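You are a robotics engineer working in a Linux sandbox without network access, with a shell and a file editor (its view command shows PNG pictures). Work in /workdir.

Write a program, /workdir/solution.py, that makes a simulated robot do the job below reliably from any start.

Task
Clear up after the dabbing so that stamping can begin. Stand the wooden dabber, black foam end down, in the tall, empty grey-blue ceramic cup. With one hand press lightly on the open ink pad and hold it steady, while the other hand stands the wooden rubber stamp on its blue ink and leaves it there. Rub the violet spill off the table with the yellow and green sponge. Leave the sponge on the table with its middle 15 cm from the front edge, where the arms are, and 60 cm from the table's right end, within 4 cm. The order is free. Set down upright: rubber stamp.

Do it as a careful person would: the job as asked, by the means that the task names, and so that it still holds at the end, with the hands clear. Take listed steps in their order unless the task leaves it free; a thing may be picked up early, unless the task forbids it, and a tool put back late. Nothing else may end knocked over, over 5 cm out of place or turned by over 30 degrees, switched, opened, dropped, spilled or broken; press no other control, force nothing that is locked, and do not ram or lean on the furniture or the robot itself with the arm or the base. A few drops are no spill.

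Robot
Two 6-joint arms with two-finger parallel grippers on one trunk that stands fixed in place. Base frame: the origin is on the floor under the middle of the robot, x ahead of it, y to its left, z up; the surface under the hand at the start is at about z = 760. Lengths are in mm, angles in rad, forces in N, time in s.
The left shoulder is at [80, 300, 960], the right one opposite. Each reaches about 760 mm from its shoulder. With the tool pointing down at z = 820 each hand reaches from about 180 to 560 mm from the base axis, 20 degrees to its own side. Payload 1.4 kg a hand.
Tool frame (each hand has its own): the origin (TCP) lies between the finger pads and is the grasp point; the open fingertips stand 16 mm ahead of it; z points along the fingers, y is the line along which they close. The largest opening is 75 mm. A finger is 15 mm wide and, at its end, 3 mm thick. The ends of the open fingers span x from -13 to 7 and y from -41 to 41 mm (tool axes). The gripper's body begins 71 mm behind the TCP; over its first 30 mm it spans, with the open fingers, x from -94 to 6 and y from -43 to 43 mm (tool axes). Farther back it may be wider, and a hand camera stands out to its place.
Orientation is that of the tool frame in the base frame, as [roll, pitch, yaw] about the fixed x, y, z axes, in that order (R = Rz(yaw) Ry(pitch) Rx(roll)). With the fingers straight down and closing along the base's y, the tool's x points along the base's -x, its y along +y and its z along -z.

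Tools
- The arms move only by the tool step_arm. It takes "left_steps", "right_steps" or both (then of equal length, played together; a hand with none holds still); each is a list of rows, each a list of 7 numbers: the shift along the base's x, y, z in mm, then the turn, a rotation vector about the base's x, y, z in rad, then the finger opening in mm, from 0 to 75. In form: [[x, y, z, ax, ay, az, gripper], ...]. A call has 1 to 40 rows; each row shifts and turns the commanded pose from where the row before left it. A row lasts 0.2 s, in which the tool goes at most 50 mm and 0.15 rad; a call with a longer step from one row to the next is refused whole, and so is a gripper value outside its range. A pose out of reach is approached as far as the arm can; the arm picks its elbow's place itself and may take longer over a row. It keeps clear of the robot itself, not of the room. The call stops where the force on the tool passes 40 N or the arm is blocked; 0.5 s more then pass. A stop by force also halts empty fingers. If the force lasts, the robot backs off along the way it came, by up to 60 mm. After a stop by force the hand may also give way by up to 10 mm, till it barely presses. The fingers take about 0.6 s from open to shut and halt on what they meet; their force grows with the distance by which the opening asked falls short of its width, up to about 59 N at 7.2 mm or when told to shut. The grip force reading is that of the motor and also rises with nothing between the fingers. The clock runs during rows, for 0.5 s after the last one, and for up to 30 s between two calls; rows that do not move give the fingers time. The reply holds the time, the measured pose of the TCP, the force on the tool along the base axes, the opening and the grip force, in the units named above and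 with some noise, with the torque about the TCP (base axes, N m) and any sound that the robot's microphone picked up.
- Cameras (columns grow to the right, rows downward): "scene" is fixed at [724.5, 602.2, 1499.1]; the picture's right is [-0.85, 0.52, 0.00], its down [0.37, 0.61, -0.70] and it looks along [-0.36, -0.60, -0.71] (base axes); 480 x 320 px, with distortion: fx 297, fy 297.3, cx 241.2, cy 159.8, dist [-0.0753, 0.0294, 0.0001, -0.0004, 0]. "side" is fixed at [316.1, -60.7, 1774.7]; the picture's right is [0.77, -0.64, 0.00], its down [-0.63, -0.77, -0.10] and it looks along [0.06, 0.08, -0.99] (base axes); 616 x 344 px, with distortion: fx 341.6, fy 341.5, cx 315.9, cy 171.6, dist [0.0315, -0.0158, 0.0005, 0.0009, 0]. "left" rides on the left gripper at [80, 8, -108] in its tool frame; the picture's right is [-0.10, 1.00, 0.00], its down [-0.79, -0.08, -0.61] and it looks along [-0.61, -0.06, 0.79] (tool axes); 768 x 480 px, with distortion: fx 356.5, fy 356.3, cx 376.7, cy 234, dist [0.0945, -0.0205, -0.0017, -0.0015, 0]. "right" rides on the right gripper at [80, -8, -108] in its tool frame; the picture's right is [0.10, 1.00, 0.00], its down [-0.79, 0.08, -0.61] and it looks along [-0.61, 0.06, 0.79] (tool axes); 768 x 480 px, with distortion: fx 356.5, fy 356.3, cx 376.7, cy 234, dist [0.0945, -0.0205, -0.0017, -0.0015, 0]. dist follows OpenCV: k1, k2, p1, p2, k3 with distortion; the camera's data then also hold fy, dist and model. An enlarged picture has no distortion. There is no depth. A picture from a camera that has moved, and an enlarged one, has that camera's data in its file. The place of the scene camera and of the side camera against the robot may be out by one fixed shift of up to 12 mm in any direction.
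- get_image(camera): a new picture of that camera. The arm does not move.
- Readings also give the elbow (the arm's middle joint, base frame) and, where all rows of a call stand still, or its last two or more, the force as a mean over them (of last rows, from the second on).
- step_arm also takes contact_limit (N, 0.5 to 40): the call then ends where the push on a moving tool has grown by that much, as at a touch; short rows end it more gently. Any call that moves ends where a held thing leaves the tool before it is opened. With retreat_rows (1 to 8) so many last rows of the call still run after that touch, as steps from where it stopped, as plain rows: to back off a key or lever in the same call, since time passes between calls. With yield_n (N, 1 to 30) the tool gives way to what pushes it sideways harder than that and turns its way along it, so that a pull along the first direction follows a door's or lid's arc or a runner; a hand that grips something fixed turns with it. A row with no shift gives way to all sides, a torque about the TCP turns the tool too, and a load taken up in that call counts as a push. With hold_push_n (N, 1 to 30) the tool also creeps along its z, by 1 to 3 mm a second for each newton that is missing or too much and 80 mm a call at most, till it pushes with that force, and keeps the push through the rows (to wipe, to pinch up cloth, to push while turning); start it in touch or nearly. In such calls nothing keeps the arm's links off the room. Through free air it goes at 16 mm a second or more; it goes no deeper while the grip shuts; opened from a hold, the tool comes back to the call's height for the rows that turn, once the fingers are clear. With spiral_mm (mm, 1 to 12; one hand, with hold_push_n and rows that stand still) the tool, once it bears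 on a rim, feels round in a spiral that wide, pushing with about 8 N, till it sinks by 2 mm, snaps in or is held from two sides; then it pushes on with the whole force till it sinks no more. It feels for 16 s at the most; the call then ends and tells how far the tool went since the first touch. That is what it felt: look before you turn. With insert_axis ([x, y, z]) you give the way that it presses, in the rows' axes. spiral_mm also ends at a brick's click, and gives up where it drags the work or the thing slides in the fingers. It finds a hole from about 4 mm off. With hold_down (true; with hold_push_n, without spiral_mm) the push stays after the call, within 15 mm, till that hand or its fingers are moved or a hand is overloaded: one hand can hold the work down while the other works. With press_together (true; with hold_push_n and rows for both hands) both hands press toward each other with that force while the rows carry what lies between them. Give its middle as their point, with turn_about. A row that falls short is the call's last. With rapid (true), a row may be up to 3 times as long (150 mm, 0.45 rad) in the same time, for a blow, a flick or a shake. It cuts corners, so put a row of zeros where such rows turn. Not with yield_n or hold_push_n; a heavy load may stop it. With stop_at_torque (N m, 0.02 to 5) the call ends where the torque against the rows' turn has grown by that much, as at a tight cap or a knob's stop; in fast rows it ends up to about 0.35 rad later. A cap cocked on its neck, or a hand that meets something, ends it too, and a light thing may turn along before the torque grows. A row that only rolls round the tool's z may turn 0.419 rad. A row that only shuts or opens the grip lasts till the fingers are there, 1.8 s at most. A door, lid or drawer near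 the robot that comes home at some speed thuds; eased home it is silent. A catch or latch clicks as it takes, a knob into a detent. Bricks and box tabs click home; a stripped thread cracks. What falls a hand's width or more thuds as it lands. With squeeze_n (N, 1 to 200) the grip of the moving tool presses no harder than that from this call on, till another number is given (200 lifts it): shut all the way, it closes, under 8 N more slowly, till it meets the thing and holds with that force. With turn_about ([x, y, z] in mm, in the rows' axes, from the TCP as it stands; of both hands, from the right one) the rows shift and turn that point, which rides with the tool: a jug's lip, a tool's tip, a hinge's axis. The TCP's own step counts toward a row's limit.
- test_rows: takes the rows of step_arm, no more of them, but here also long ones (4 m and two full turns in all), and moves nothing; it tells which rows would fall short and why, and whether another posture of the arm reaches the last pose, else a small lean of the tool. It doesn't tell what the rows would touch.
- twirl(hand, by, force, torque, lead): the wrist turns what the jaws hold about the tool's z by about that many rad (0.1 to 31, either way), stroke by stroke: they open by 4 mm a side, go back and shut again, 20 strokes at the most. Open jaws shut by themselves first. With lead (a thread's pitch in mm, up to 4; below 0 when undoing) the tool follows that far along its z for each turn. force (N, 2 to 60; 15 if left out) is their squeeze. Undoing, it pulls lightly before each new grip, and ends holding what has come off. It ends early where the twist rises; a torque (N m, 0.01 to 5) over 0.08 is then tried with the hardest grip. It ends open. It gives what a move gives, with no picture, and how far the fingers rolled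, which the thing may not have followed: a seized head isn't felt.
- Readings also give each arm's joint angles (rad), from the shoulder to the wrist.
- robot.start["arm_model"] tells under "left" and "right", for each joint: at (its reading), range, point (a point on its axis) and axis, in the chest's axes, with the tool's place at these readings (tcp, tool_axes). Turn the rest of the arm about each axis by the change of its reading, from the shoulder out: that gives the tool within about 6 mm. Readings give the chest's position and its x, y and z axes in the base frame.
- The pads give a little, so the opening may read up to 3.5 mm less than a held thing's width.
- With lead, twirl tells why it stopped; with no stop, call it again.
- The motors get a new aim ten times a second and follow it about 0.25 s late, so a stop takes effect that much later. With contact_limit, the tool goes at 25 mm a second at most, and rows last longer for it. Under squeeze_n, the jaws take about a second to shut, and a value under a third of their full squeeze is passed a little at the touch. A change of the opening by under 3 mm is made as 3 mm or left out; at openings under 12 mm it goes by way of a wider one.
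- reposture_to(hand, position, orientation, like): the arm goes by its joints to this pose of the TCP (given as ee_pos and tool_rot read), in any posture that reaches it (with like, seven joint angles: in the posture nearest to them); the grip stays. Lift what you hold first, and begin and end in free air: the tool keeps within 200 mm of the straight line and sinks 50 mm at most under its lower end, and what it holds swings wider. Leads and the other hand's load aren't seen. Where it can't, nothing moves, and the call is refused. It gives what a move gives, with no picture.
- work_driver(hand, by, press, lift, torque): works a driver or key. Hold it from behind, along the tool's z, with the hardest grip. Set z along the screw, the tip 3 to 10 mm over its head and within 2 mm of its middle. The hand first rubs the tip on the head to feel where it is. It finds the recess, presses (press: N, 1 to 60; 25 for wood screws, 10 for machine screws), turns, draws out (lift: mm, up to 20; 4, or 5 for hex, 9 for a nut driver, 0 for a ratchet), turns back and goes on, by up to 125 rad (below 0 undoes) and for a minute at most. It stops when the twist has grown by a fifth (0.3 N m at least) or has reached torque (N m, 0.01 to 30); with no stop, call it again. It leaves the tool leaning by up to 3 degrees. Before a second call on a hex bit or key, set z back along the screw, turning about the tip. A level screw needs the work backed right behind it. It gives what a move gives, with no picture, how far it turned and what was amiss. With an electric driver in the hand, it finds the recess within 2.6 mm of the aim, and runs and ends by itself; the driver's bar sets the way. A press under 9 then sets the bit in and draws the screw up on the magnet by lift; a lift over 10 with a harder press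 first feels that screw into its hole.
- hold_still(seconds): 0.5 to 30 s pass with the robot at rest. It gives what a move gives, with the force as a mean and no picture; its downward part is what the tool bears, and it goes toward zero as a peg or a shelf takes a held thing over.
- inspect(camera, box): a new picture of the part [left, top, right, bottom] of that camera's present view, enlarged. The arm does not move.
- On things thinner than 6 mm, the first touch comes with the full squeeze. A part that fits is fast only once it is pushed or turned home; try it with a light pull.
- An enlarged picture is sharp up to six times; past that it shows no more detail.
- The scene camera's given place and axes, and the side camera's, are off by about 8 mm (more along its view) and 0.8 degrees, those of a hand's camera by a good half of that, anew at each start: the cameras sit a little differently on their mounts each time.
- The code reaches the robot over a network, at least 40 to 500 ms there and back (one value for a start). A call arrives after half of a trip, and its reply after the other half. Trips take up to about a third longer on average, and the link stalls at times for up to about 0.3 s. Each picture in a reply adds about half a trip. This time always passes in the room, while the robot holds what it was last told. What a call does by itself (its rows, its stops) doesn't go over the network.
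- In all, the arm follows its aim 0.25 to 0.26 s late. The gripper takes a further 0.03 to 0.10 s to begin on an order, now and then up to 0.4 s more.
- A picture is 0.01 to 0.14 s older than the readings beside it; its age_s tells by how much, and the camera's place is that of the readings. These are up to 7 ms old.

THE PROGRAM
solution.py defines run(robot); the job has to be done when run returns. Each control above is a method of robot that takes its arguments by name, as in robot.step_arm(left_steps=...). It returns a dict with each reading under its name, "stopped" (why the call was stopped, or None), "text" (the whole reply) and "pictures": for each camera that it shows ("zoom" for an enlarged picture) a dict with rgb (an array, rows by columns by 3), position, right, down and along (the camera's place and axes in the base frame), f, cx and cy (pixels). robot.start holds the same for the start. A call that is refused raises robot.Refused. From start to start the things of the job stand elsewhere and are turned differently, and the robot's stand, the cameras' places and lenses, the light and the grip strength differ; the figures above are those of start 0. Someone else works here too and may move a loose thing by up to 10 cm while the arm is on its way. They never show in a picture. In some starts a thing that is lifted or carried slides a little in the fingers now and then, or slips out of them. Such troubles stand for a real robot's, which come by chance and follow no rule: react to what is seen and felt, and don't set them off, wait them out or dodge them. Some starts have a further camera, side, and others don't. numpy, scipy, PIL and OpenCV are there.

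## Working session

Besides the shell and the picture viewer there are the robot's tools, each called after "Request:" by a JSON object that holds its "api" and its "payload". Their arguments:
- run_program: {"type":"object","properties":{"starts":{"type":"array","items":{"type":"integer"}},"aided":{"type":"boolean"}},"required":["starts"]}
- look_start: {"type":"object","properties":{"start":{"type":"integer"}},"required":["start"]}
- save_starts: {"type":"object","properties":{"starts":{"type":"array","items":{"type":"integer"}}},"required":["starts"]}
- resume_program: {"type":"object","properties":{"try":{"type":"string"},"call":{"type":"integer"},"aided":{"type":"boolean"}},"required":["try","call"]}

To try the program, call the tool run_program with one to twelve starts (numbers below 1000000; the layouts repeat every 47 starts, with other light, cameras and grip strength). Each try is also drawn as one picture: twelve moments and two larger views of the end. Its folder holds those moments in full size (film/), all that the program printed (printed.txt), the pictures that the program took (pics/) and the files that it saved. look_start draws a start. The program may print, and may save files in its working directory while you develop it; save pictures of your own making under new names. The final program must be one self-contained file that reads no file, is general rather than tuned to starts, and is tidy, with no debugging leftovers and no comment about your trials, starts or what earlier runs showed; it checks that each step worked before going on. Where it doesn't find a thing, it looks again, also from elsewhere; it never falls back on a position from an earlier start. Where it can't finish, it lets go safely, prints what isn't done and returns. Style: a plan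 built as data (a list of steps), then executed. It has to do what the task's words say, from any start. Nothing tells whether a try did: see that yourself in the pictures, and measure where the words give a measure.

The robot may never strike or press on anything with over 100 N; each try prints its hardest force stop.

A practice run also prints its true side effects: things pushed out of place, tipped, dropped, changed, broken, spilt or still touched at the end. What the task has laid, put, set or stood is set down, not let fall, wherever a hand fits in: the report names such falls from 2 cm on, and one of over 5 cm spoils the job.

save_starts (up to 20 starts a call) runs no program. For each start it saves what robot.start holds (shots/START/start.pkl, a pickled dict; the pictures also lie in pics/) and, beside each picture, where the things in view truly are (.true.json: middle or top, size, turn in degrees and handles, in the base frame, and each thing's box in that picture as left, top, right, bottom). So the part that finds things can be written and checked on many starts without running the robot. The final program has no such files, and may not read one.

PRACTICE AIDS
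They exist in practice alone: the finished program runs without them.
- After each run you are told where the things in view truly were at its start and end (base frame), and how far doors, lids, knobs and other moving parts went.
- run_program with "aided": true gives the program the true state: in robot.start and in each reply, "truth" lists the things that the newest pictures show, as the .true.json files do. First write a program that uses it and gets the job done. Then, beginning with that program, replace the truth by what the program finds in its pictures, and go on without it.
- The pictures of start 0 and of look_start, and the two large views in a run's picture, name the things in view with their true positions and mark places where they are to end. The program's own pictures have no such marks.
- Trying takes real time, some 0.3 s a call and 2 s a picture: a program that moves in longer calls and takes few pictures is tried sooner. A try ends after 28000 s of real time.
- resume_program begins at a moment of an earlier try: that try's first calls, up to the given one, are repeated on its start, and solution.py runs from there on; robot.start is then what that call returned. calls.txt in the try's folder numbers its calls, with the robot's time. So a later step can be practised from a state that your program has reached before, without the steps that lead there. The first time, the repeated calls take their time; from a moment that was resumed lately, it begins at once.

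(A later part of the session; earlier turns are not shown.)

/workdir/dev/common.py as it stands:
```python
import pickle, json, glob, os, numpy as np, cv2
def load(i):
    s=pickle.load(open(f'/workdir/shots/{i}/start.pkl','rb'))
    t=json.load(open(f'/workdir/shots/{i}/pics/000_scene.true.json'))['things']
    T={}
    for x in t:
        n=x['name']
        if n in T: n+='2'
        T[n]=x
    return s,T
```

View /workdir/dev/scene0.png

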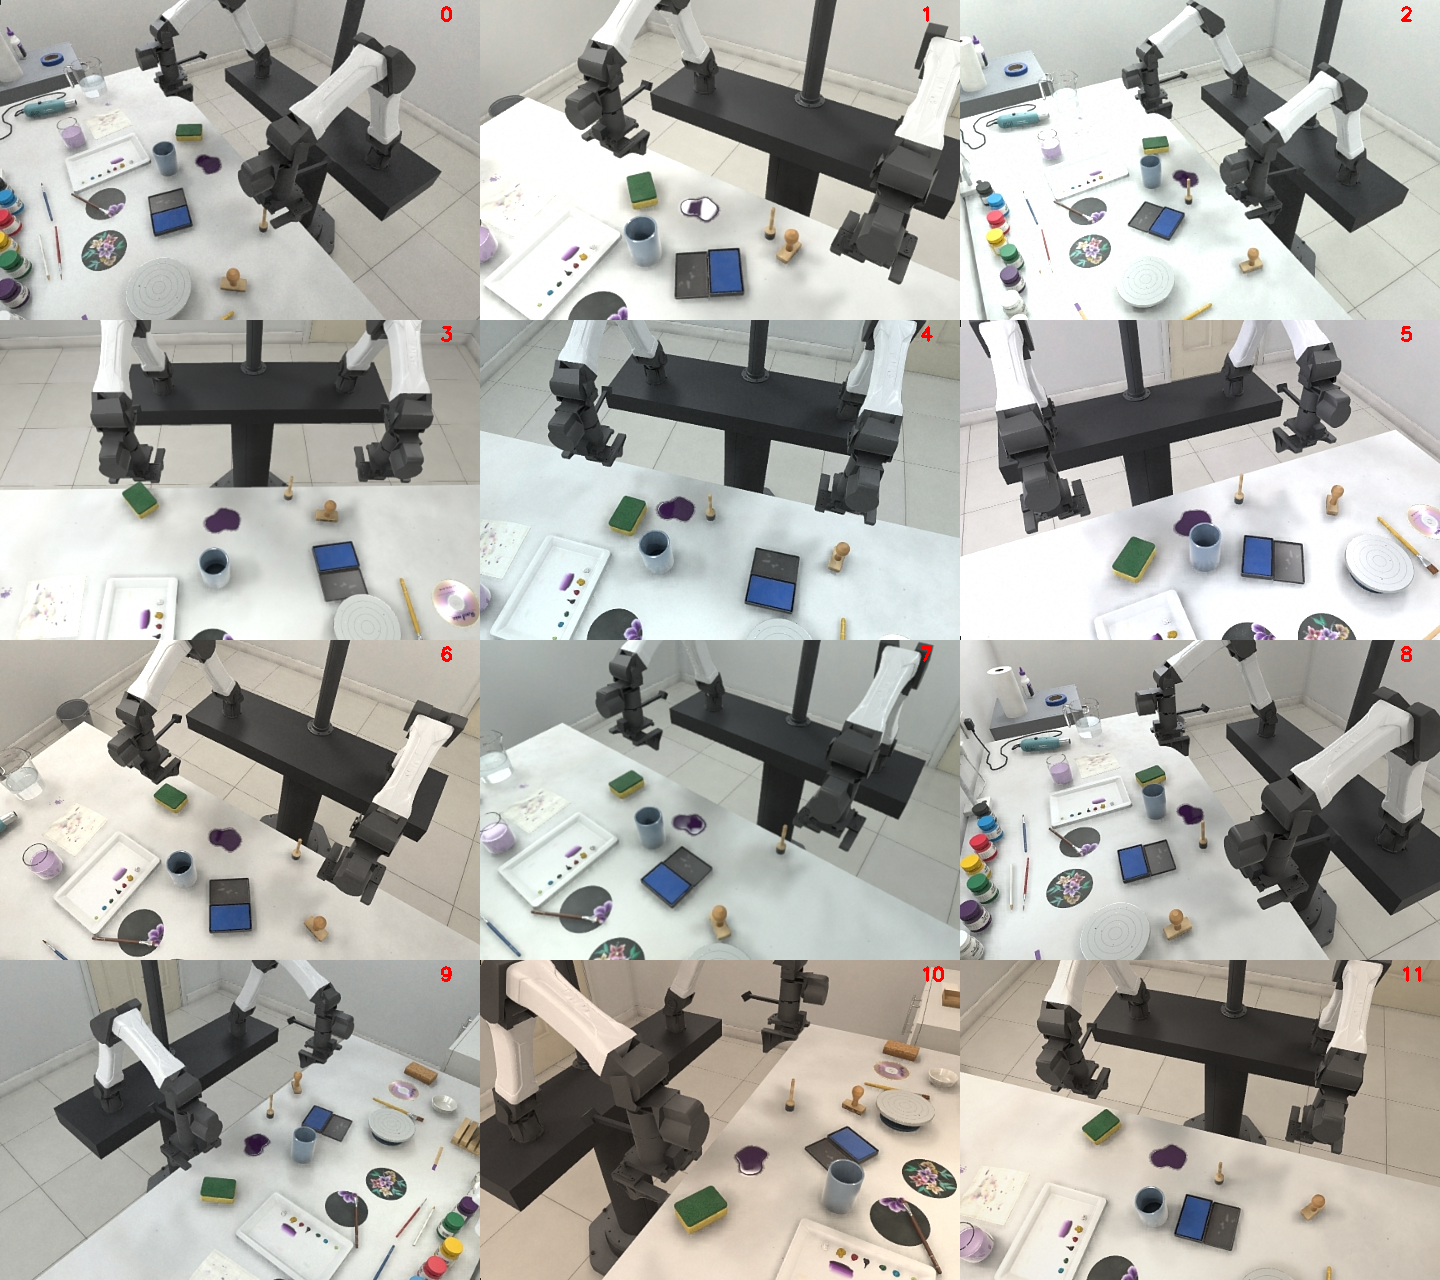

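View /workdir/dev/scene1.png

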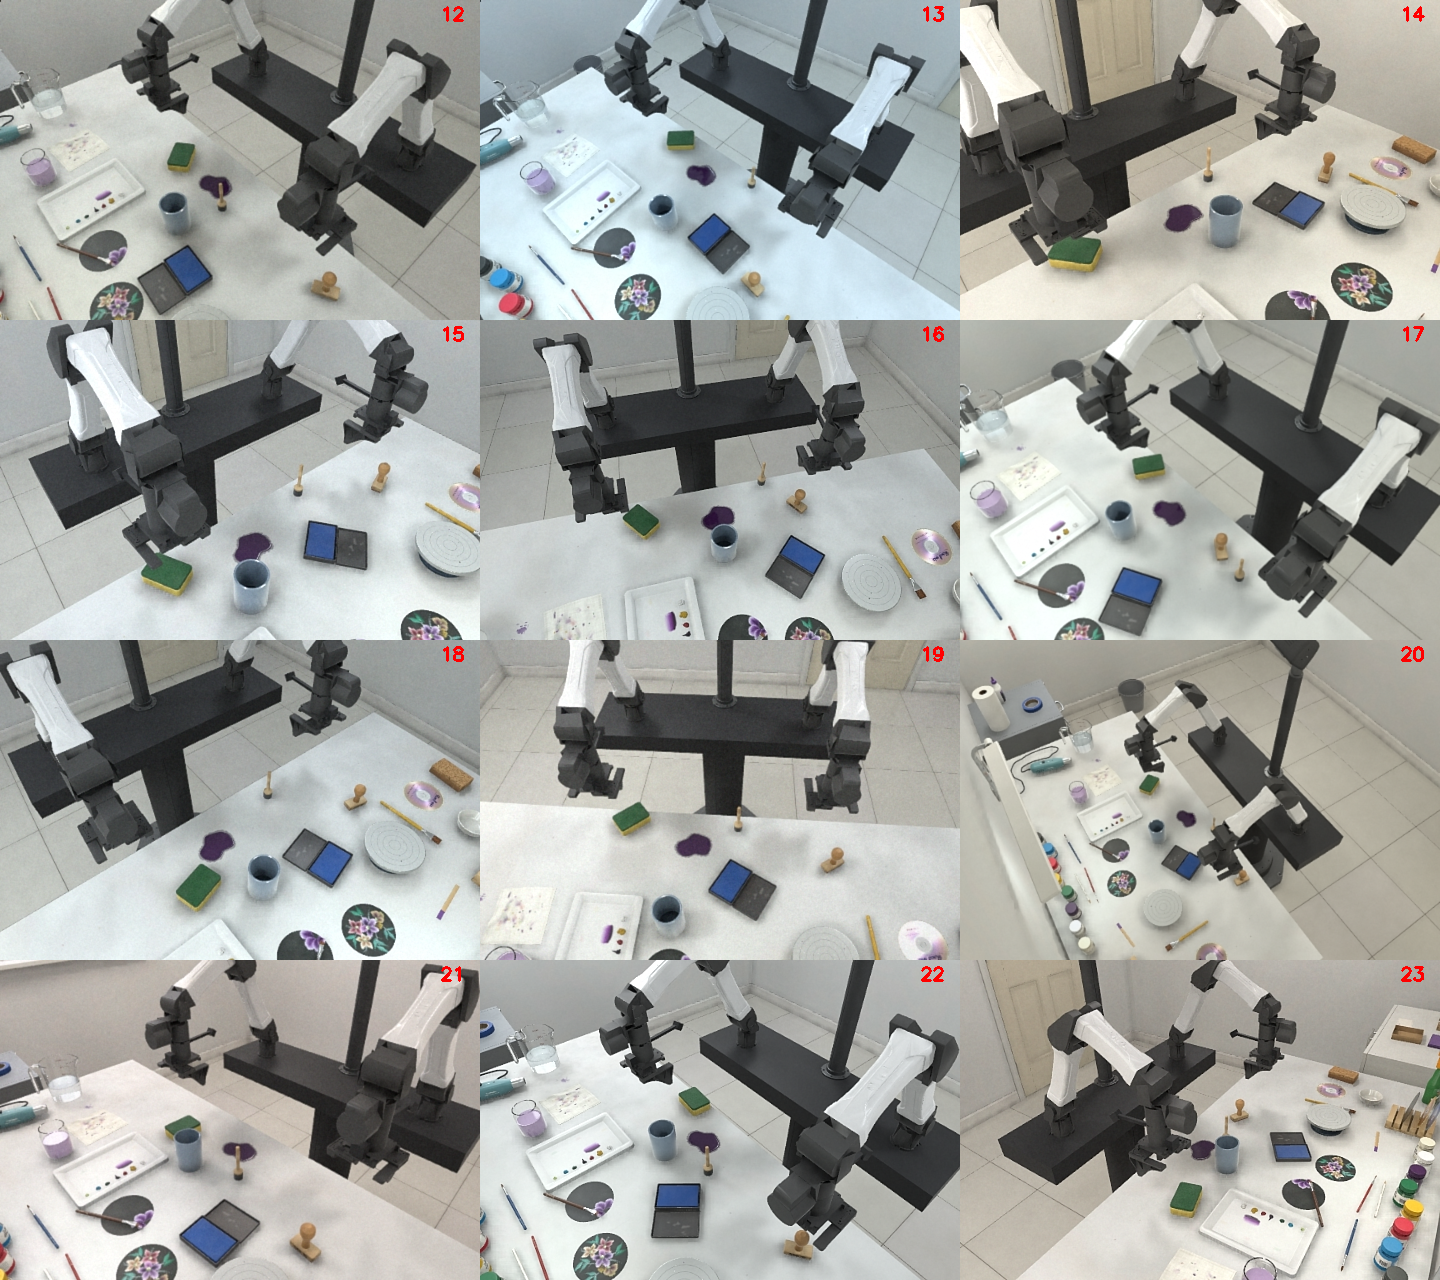

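View /workdir/dev/scene2.png

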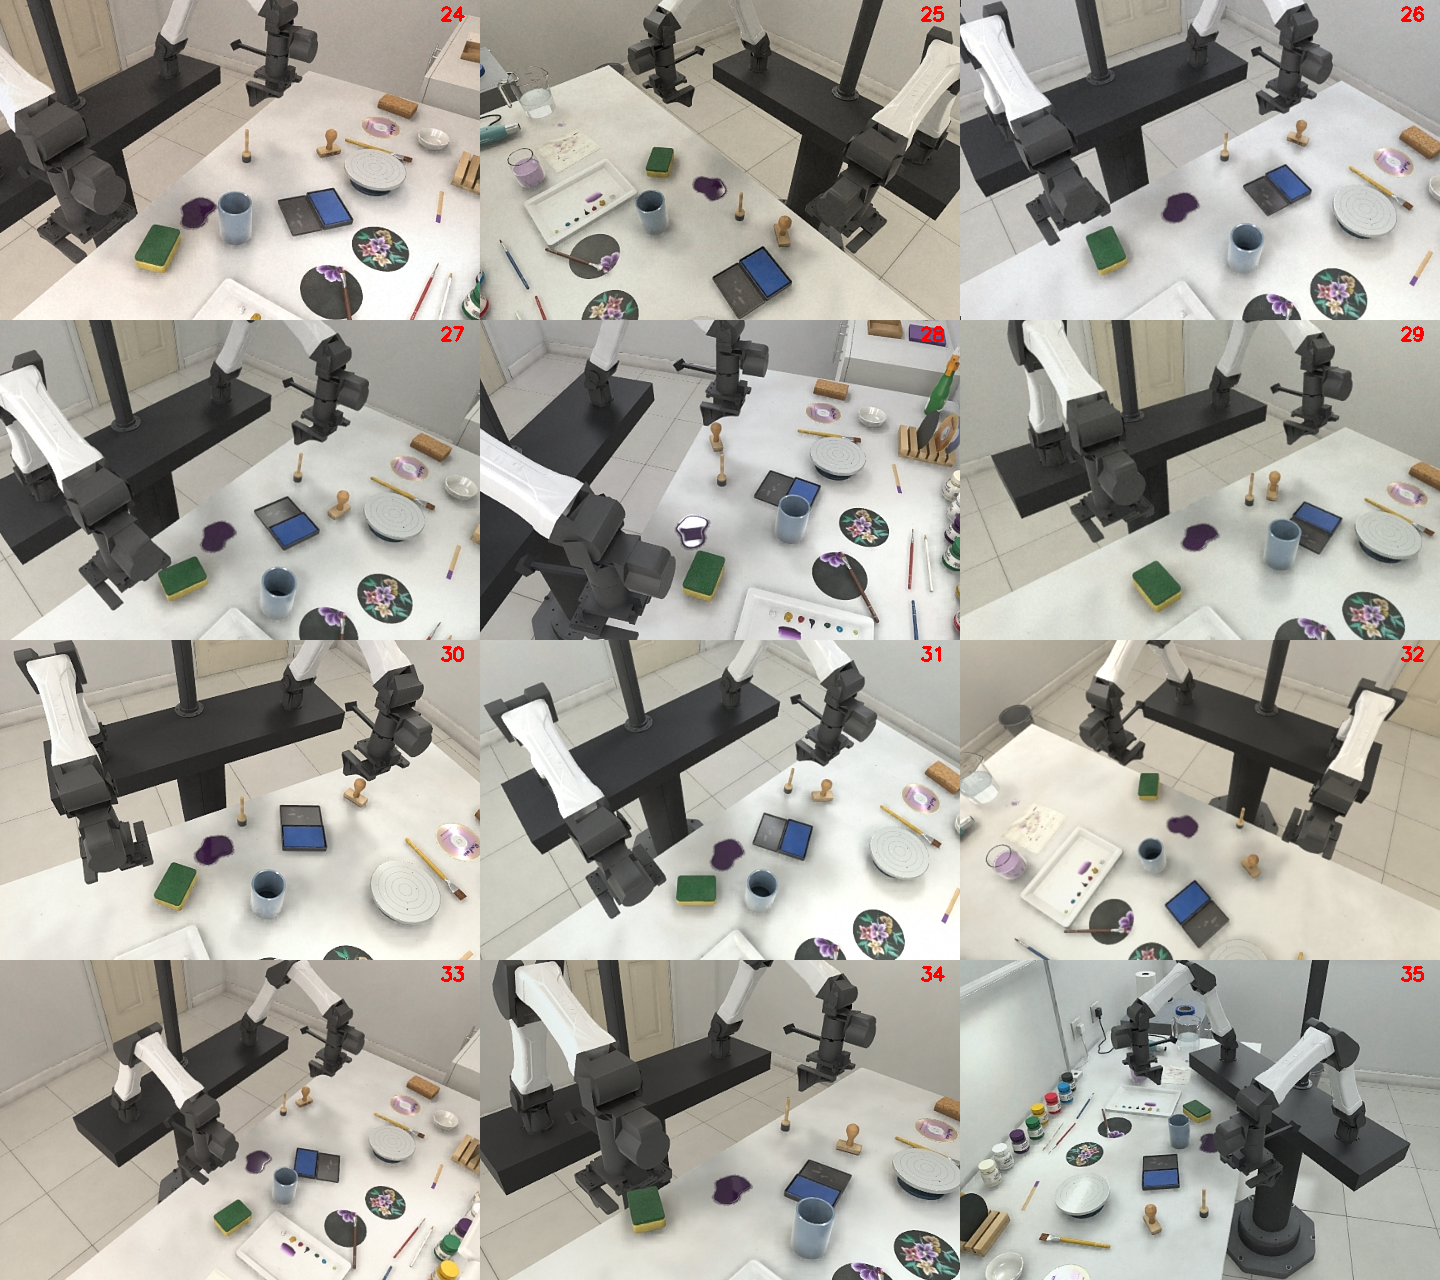

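View /workdir/dev/scene3.png

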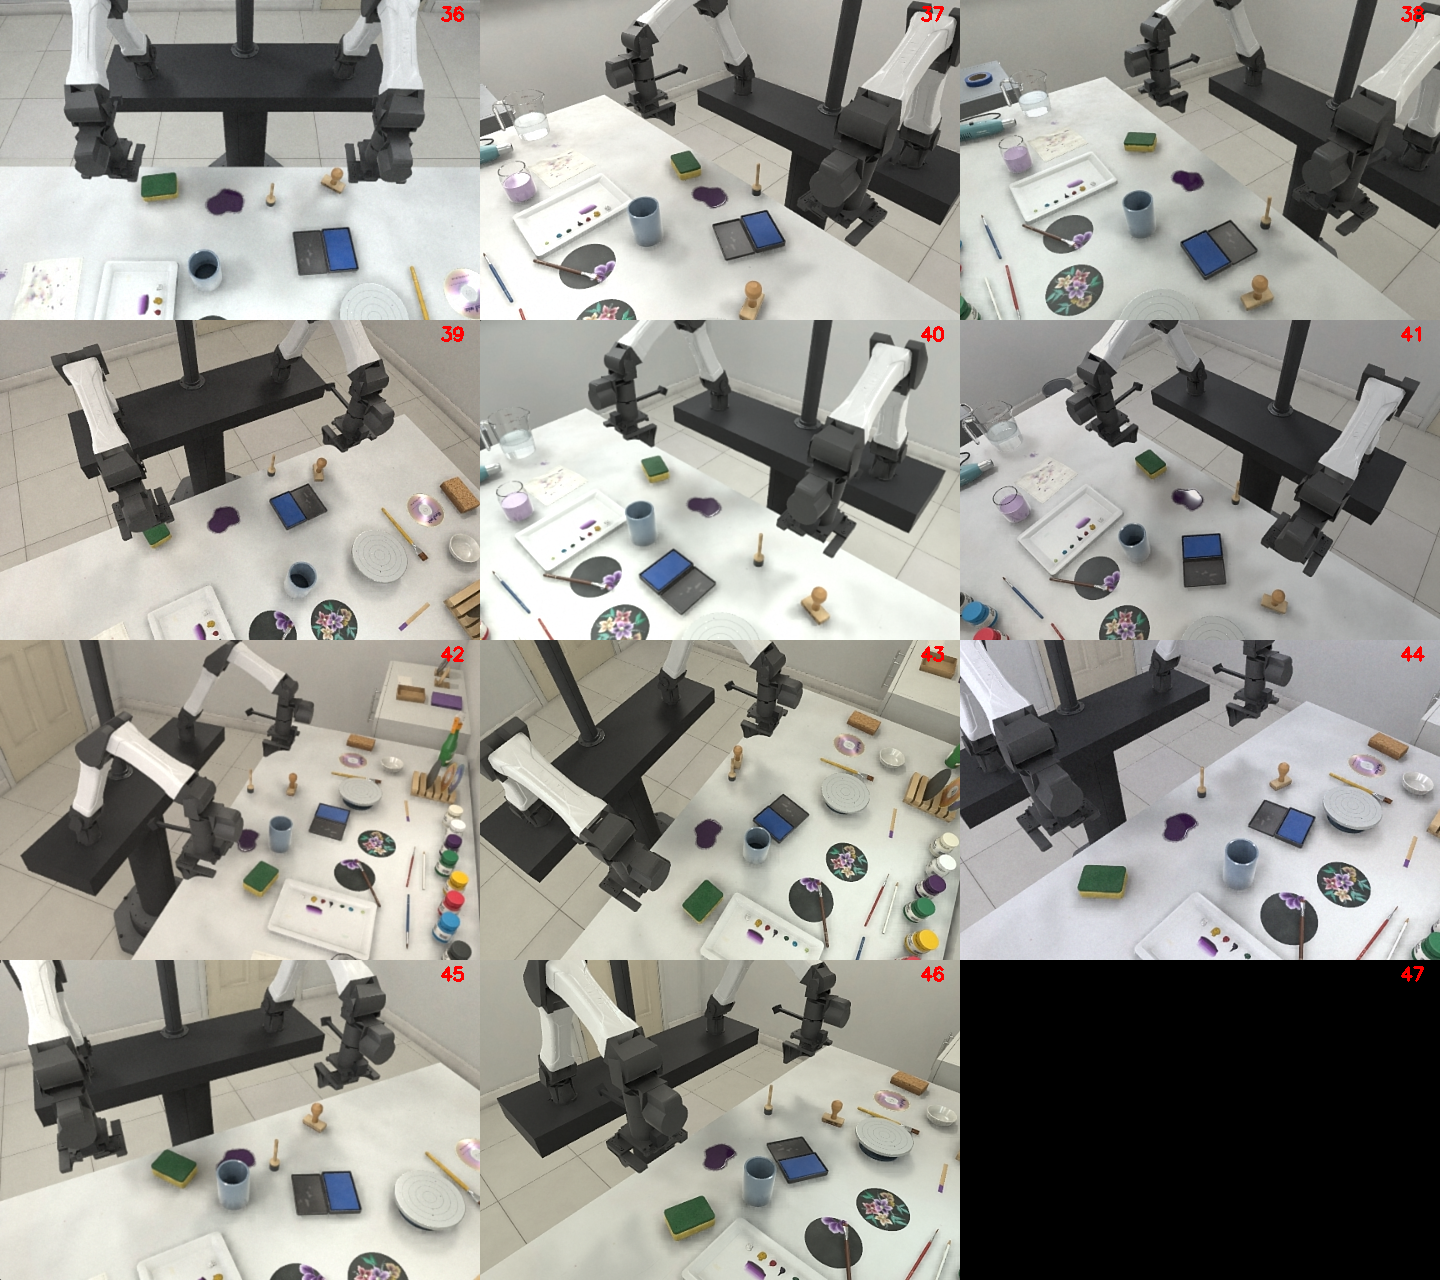

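```bash
cd /workdir/dev; python3 -c "
from common import *
for i in range(47):
    s,T=load(i); p=s['pictures']['side']; print(i,p['position'],p['along'],p['f'],p['rgb'].shape)
ims=[]
for i in [1,2,3,4,5,6,7,8,20,35,23,42]:
    s,T=load(i); im=s['pictures']['side']['rgb'][:,:,::-1].copy()
    im=cv2.resize(im,(616,344))
    cv2.putText(im,str(i),(440,20),0,0.6,(0,0,255),2)
    ims.append(im)
cv2.imwrite(f'side0.png',np.vstack([np.hstack(ims[j*3:j*3+3]) for j in range(4)]))
" | head -20
```

```text
0 [ 316.1  -60.7 1774.7] [ 0.0638  0.077  -0.995 ] 341.6 (344, 616, 3)
1 [  73.3   16.9 1711.9] [ 0.4052 -0.0773 -0.911 ] 379.1 (344, 616, 3)
2 [ 785.3   92.9 2105.6] [-0.2886 -0.0505 -0.9561] 467.6 (344, 616, 3)
3 [ 441.3  175.9 1777.5] [-0.0116 -0.2598 -0.9656] 375.2 (344, 616, 3)
4 [ 627.1 -192.3 2098. ] [-0.1448  0.1381 -0.9798] 467.6 (344, 616, 3)
5 [ 421.5 -203.1 1742. ] [-0.0078  0.2717 -0.9623] 437.3 (344, 616, 3)
6 [ 246.9  396.5 2053.9] [ 0.1216 -0.3368 -0.9337] 467.6 (344, 616, 3)
7 [ 589.8  -60.8 1778.5] [-0.188   0.0089 -0.9821] 413.3 (344, 616, 3)
8 [ 508.6   37.6 1796.2] [-0.0923 -0.0922 -0.9915] 351.1 (344, 616, 3)
9 [ 229.2  148.5 1758. ] [ 0.1912 -0.2209 -0.9564] 401.0 (344, 616, 3)
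10 [ 497.3  237.4 1747.2] [ 0.0075 -0.2833 -0.959 ] 396.5 (344, 616, 3)
11 [ 328.8  441.  2075.4] [ 0.071  -0.3423 -0.9369] 467.6 (344, 616, 3)
12 [ 701. -137. 1770.] [-0.2799  0.1009 -0.9547] 436.8 (344, 616, 3)
13 [ 321.4   60.9 1791.2] [ 0.0817 -0.0933 -0.9923] 427.8 (344, 616, 3)
14 [ 574.9  151.9 1818.2] [-0.2096 -0.1185 -0.9706] 398.7 (344, 616, 3)
15 [ 473.5   49.1 1799.5] [-0.1221 -0.1174 -0.9855] 346.8 (344, 616, 3)
16 [ 395.2   62.6 1785. ] [-0.045  -0.0989 -0.9941] 326.1 (344, 616, 3)
17 [ 511.6  167.1 2148. ] [-0.1031 -0.2006 -0.9742] 467.6 (344, 616, 3)
18 [ 438.6  168.9 1761.8] [ 0.0755 -0.2328 -0.9696] 382.9 (344, 616, 3)
19 [ 241.4  -14.5 1782.9] [ 0.2839  0.0166 -0.9587] 341.9 (344, 616, 3)
```

View /workdir/dev/side0.png

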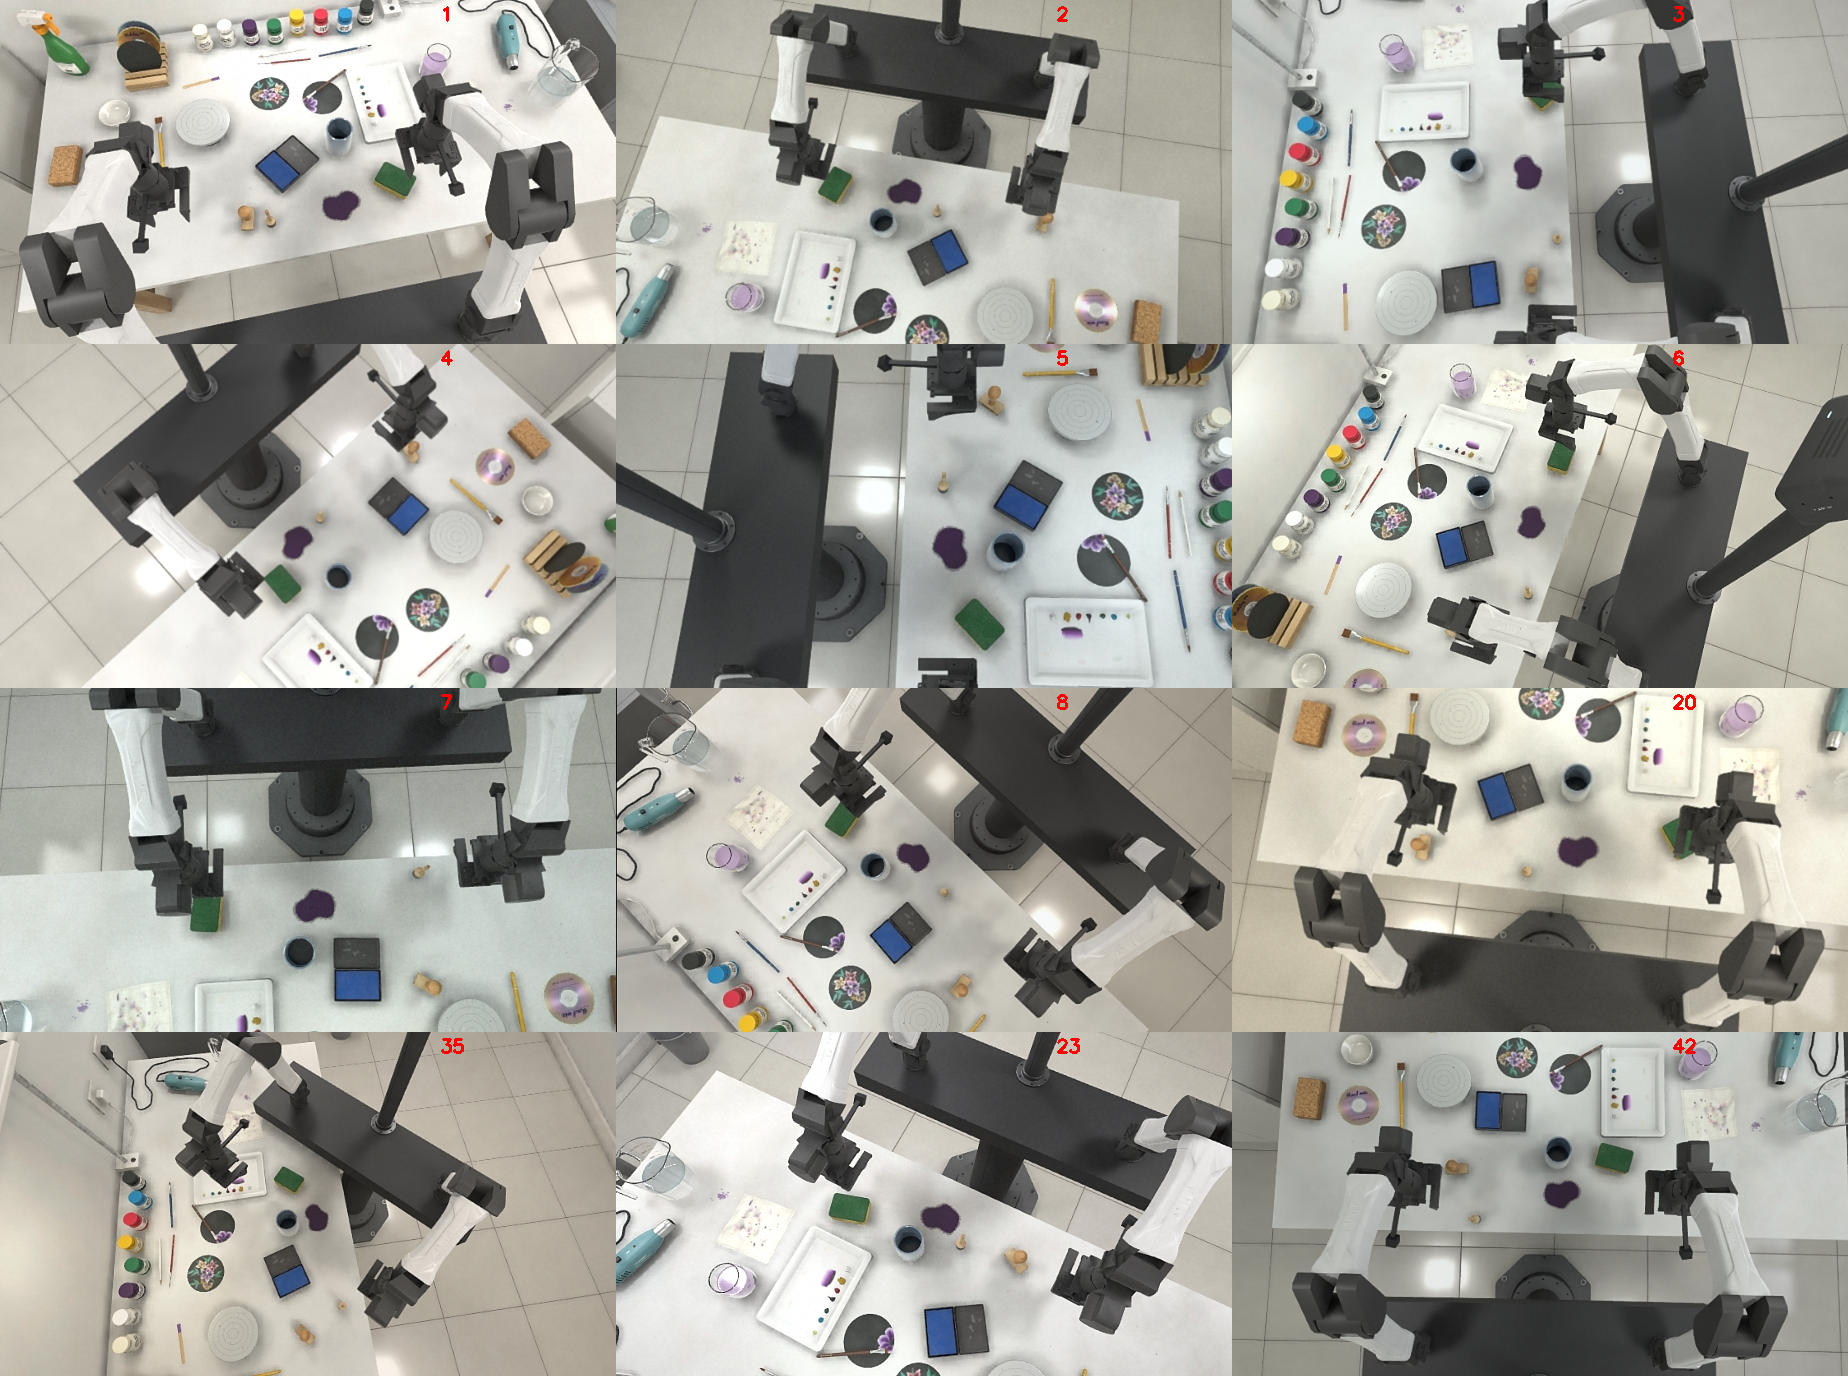

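```bash
cd /workdir; cat > solution.py <<'E'
import numpy as np, pickle, time
def run(robot):
    log=[]
    def rec(tag,r):
        log.append((tag,r))
        print(tag, r['time'], r.get('left_ee_pos'), r.get('left_tool_rot'), r.get('left_ft_force'), r.get('right_ee_pos'), r.get('right_tool_rot'), r.get('right_ft_force'), r['stopped'], list(r['pictures']))
        return r
    print([a for a in dir(robot) if not a.startswith('_')])
    r=rec('z1',robot.inspect(camera='scene',box=[230,170,310,250]))
    print(r['text']); print({k:(v.shape if k=='rgb' else v) for k,v in r['pictures']['zoom'].items()})
    rec('z2',robot.inspect(camera='scene',box=[200,250,270,310]))
    rec('z3',robot.inspect(camera='scene',box=[130,170,210,250]))
    rec('z4',robot.inspect(camera='scene',box=[140,110,230,190]))
    rec('z5',robot.inspect(camera='scene',box=[120,10,230,110]))
    r=rec('z6',robot.inspect(camera='scene',box=[0,0,480,320]))
    print({k:(v.shape if k=='rgb' else v) for k,v in r['pictures']['zoom'].items()})
    r=rec('still',robot.hold_still(seconds=1)); print(r['text'])
    Z=[0,0,0,0,0,0,75]
    r=rec('zero',robot.step_arm(left_steps=[Z],right_steps=[Z])); print(r['text'])
    for i in range(3): rec('zero',robot.step_arm(left_steps=[Z],right_steps=[Z]))
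    U=[0,0,25,0,0,0,75]
    r=rec('up100',robot.step_arm(left_steps=[U]*4,right_steps=[U]*4)); print(r['text'])
    rec('zero',robot.step_arm(left_steps=[Z],right_steps=[Z]))
    for i in range(6): rec('x+2',robot.step_arm(right_steps=[[2,0,0,0,0,0,75]]))
    for i in range(6): rec('x-2',robot.step_arm(right_steps=[[-2,0,0,0,0,0,75]]))
    for i in range(4): rec('y+2',robot.step_arm(right_steps=[[0,2,0,0,0,0,75]]))
    for i in range(4): rec('z-2',robot.step_arm(right_steps=[[0,0,-2,0,0,0,75]]))
    r=robot.test_rows(right_steps=[[300,0,0,0,0,0,75]]); print(r)
    r=robot.test_rows(right_steps=[[50,0,0,0,0,0,75]]); print(r)
    r=rec('img',robot.get_image(camera='right')); print(r['text'])
    pickle.dump(log,open('log.pkl','wb'))
E
```

```text
(no output)
```

Request:
{"api": "run_program", "payload": {"starts": [0], "aided": true}}

```text
start 0: the program crashed; ended at 0 s after 1 calls; force stops 0; side effects: none; picture: runs/004_start0/film.png
truly, at the start (base frame, mm): varnish dabber middle [439.0, 257.0, 810.0], turned -12.0 degrees; brush pot middle [576.0, -99.0, 807.0], turned 2.0 degrees; rubber stamp middle [593.0, 351.0, 799.0], turned 142.0 degrees; ink pad middle [640.0, 63.0, 768.0], turned 167.0 degrees; ink pad top [648.0, 98.0, 774.0], turned 167.0 degrees; sponge middle [442.0, -217.0, 776.0]; craft table top [738.0, -50.0, 760.0], turned -90.0 degrees; paint rag middle [687.0, -466.0, 761.0], its own corners [[606.0, -399.0, 761.0], [625.0, -546.0, 763.0], [767.0, -531.0, 767.0], [754.0, -386.0, 762.0]], 100% lying open; yellow wide brush middle [710.0, 409.0, 765.0], turned 3.0 degrees; turntable plate middle [750.0, 280.0, 801.0], turned to -0.0 degrees (shut 0.0, open 360.0); paint palette middle [744.0, -247.0, 765.0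], turned -89.0 degrees; painting turntable middle [750.0, 280.0, 776.0], turned -90.0 degrees; old silver disc middle [690.0, 530.0, 761.0], turned -78.0 degrees; rinse jar middle [820.0, -415.0, 805.0], turned -90.0 degrees
truly, at the end (base frame, mm): varnish dabber middle [439.0, 257.0, 810.0], turned -12.0 degrees; brush pot middle [576.0, -99.0, 807.0], turned 2.0 degrees; rubber stamp middle [593.0, 351.0, 799.0], turned 142.0 degrees; ink pad middle [640.0, 63.0, 768.0], turned 167.0 degrees; ink pad top [648.0, 98.0, 774.0], turned 167.0 degrees; sponge middle [442.0, -217.0, 776.0]; craft table top [738.0, -50.0, 760.0], turned -90.0 degrees; paint rag middle [687.0, -466.0, 761.0], its own corners [[606.0, -399.0, 761.0], [625.0, -546.0, 763.0], [767.0, -531.0, 767.0], [754.0, -386.0, 762.0]], 100% lying open; yellow wide brush middle [710.0, 409.0, 765.0], turned 3.0 degrees; turntable plate middle [750.0, 280.0, 801.0], turned to -0.0 degrees (shut 0.0, open 360.0); paint palette middle [744.0, -247.0, 765.0], turned -89.0 degrees; painting turntable middle [750.0, 280.0, 776.0], turned -90.0 degrees; old silver disc middle [690.0, 530.0, 761.0], turned -78.0 degrees; rinse jar middle [820.0, -415.0, 805.0], turned -90.0 degrees
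truly, parts that move: turntable plate turns from 0 (shut) to 360 (open) degrees: -0 at the start, -0 to -0 on the way, -0 at the end
['Refused', 'start']
Traceback (most recent call last):
  File "solution.py", line 9, in run
    r=rec('z1',robot.inspect(camera='scene',box=[230,170,310,250]))
  File "solution.py", line 6, in rec
    print(tag, r['time'], r.get('left_ee_pos'), r.get('left_tool_rot'), r.get('left_ft_force'), r.get('right_ee_pos'), r.get('right_tool_rot'), r.get('right_ft_force'), r['stopped'], list(r['pictures']))
               ~^^^^^^^^
KeyError: 'time'
```

```bash
cd /workdir; sed -i "s/print(tag, r\['time'\]/print(tag, r.get('time')/; s/r\['stopped'\], list(r\['pictures'\])/r.get('stopped'), list(r.get('pictures',{}))/" solution.py
```

```text
(no output)
```

Request:
{"api": "run_program", "payload": {"starts": [0], "aided": true}}

```text
start 0: the program ran to its end; ended at 24 s after 36 calls; force stops 0; side effects: none; picture: runs/005_start0/film.png
truly, at the start (base frame, mm): varnish dabber middle [439.0, 257.0, 810.0], turned -12.0 degrees; brush pot middle [576.0, -99.0, 807.0], turned 2.0 degrees; rubber stamp middle [593.0, 351.0, 799.0], turned 142.0 degrees; ink pad middle [640.0, 63.0, 768.0], turned 167.0 degrees; ink pad top [648.0, 98.0, 774.0], turned 167.0 degrees; sponge middle [442.0, -217.0, 776.0]; craft table top [738.0, -50.0, 760.0], turned -90.0 degrees; paint rag middle [687.0, -466.0, 761.0], its own corners [[606.0, -399.0, 761.0], [625.0, -546.0, 763.0], [767.0, -531.0, 767.0], [754.0, -386.0, 762.0]], 100% lying open; yellow wide brush middle [710.0, 409.0, 765.0], turned 3.0 degrees; turntable plate middle [750.0, 280.0, 801.0], turned to -0.0 degrees (shut 0.0, open 360.0); paint palette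 middle [744.0, -247.0, 765.0], turned -89.0 degrees; painting turntable middle [750.0, 280.0, 776.0], turned -90.0 degrees; old silver disc middle [690.0, 530.0, 761.0], turned -78.0 degrees; rinse jar middle [820.0, -415.0, 805.0], turned -90.0 degrees
truly, at the end (base frame, mm): varnish dabber middle [439.0, 257.0, 810.0], turned -12.0 degrees; brush pot middle [576.0, -99.0, 807.0], turned 2.0 degrees; rubber stamp middle [593.0, 351.0, 799.0], turned 142.0 degrees; ink pad middle [640.0, 63.0, 768.0], turned 167.0 degrees; ink pad top [648.0, 98.0, 774.0], turned 167.0 degrees; sponge middle [442.0, -217.0, 776.0]; craft table top [738.0, -50.0, 760.0], turned -90.0 degrees; paint rag middle [687.0, -466.0, 761.0], its own corners [[606.0, -399.0, 761.0], [625.0, -546.0, 763.0], [767.0, -531.0, 767.0], [754.0, -386.0, 762.0]], 100% lying open; turntable plate middle [750.0, 280.0, 801.0], turned to -0.0 degrees (shut 0.0, open 360.0); yellow wide brush middle [710.0, 409.0, 765.0], turned 3.0 degrees; paint palette middle [744.0, -247.0, 765.0], turned -89.0 degrees; painting turntable middle [750.0, 280.0, 776.0], turned -90.0 degrees; old silver disc middle [690.0, 530.0, 761.0], turned -78.0 degrees
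truly, parts that move: turntable plate turns from 0 (shut) to 360 (open) degrees: -0 at the start, -0 to -0 on the way, -0 at the end
0.0, 776.0], 'size': [110.0, 110.0, 32.0], 'yaw': -90.0, 'tilt': 0, 'foot_top_z': [760.0, 792.0]}, {'name': 'old silver disc', 'centre': [690.0, 530.0, 761.0], 'size': [120.0, 120.0, 1.0], 'yaw': -78.0, 'tilt': 0, 'foot_top_z': [760.0, 761.0]}], 'pictures': {}}
{'stopped': None, 'text': 'every row is in reach', 'every row is in reach': '', 'truth': [{'name': 'varnish dabber', 'centre': [439.0, 257.0, 810.0], 'size': [25.0, 25.0, 100.0], 'yaw': -12.0, 'tilt': 0, 'foot_top_z': [760.0, 860.0]}, {'name': 'brush pot', 'centre': [576.0, -99.0, 807.0], 'size': [70.0, 70.0, 95.0], 'yaw': 2.0, 'tilt': 0, 'foot_top_z': [760.0, 855.0]}, {'name': 'rubber stamp', 'centre': [593.0, 351.0, 799.0], 'size': [62.0, 32.0, 78.0], 'yaw': 142.0, 'tilt': 0, 'foot_top_z': [760.0, 838.0], 'handles': [[593.0, 351.0, 821.0]]}, {'name': 'ink pad', 'centre': [640.0, 63.0, 768.0], 'size': [110.0, 144.0, 16.0], 'yaw': 167.0, 'tilt': 0, 'foot_top_z': [760.0, 776.0]}, {'name': 'ink pad', 'top': [648.0, 98.0, 774.0], 'size': [96.0, 58.0], 'yaw': 167.0}, {'name': 'sponge', 'centre': [442.0, -217.0, 776.0], 'corners': [[496.0, -214.0, 763.0], [419.0, -168.0, 763.0], [388.0, -220.0, 777.0], [465.0, -266.0, 789.0]], 'top_z': 792.0}, {'name': 'craft table', 'top': [738.0, -50.0, 760.0], 'size': [1560.0, 760.0], 'yaw': -90.0}, {'name': 'paint rag', 'centre': [687.0, -466.0, 761.0], 'corners': [[767.0, -531.0, 767.0], [754.0, -386.0, 762.0], [606.0, -399.0, 761.0], [625.0, -546.0, 763.0]], 'top_z': 767.0, 'own_corners': [[606.0, -399.0, 761.0], [625.0, -546.0, 763.0], [767.0, -531.0, 767.0], [754.0, -386.0, 762.0]], 'lies_open': 1.0}, {'name': 'turntable plate', 'centre': [750.0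, 280.0, 801.0], 'handles': [[676.0, 280.0, 802.0]], 'moves': 'turns', 'axis': [0.0, 0.0, 1.0], 'pivot': [750.0, 280.0, 799.0], 'now': -0.0, 'shut_open': [0.0, 360.0]}, {'name': 'yellow wide brush', 'centre': [710.0, 409.0, 765.0], 'size': [167.0, 21.0, 11.0], 'yaw': 3.0, 'tilt': 0, 'foot_top_z': [759.0, 771.0]}, {'name': 'paint palette', 'centre': [744.0, -247.0, 765.0], 'size': [182.0, 260.0, 11.0], 'yaw': -89.0, 'tilt': 0, 'foot_top_z': [760.0, 771.0]}, {'name': 'painting turntable', 'centre': [750.0, 280.0, 776.0], 'size': [110.0, 110.0, 32.0], 'yaw': -90.0, 'tilt': 0, 'foot_top_z': [760.0, 792.0]}, {'name': 'old silver disc', 'centre': [690.0, 530.0, 761.0], 'size': [120.0, 120.0, 1.0], 'yaw': -78.0, 'tilt': 0, 'foot_top_z': [760.0, 761.0]}], 'pictures': {}}
img None None None None None None None None ['right']
taken
```

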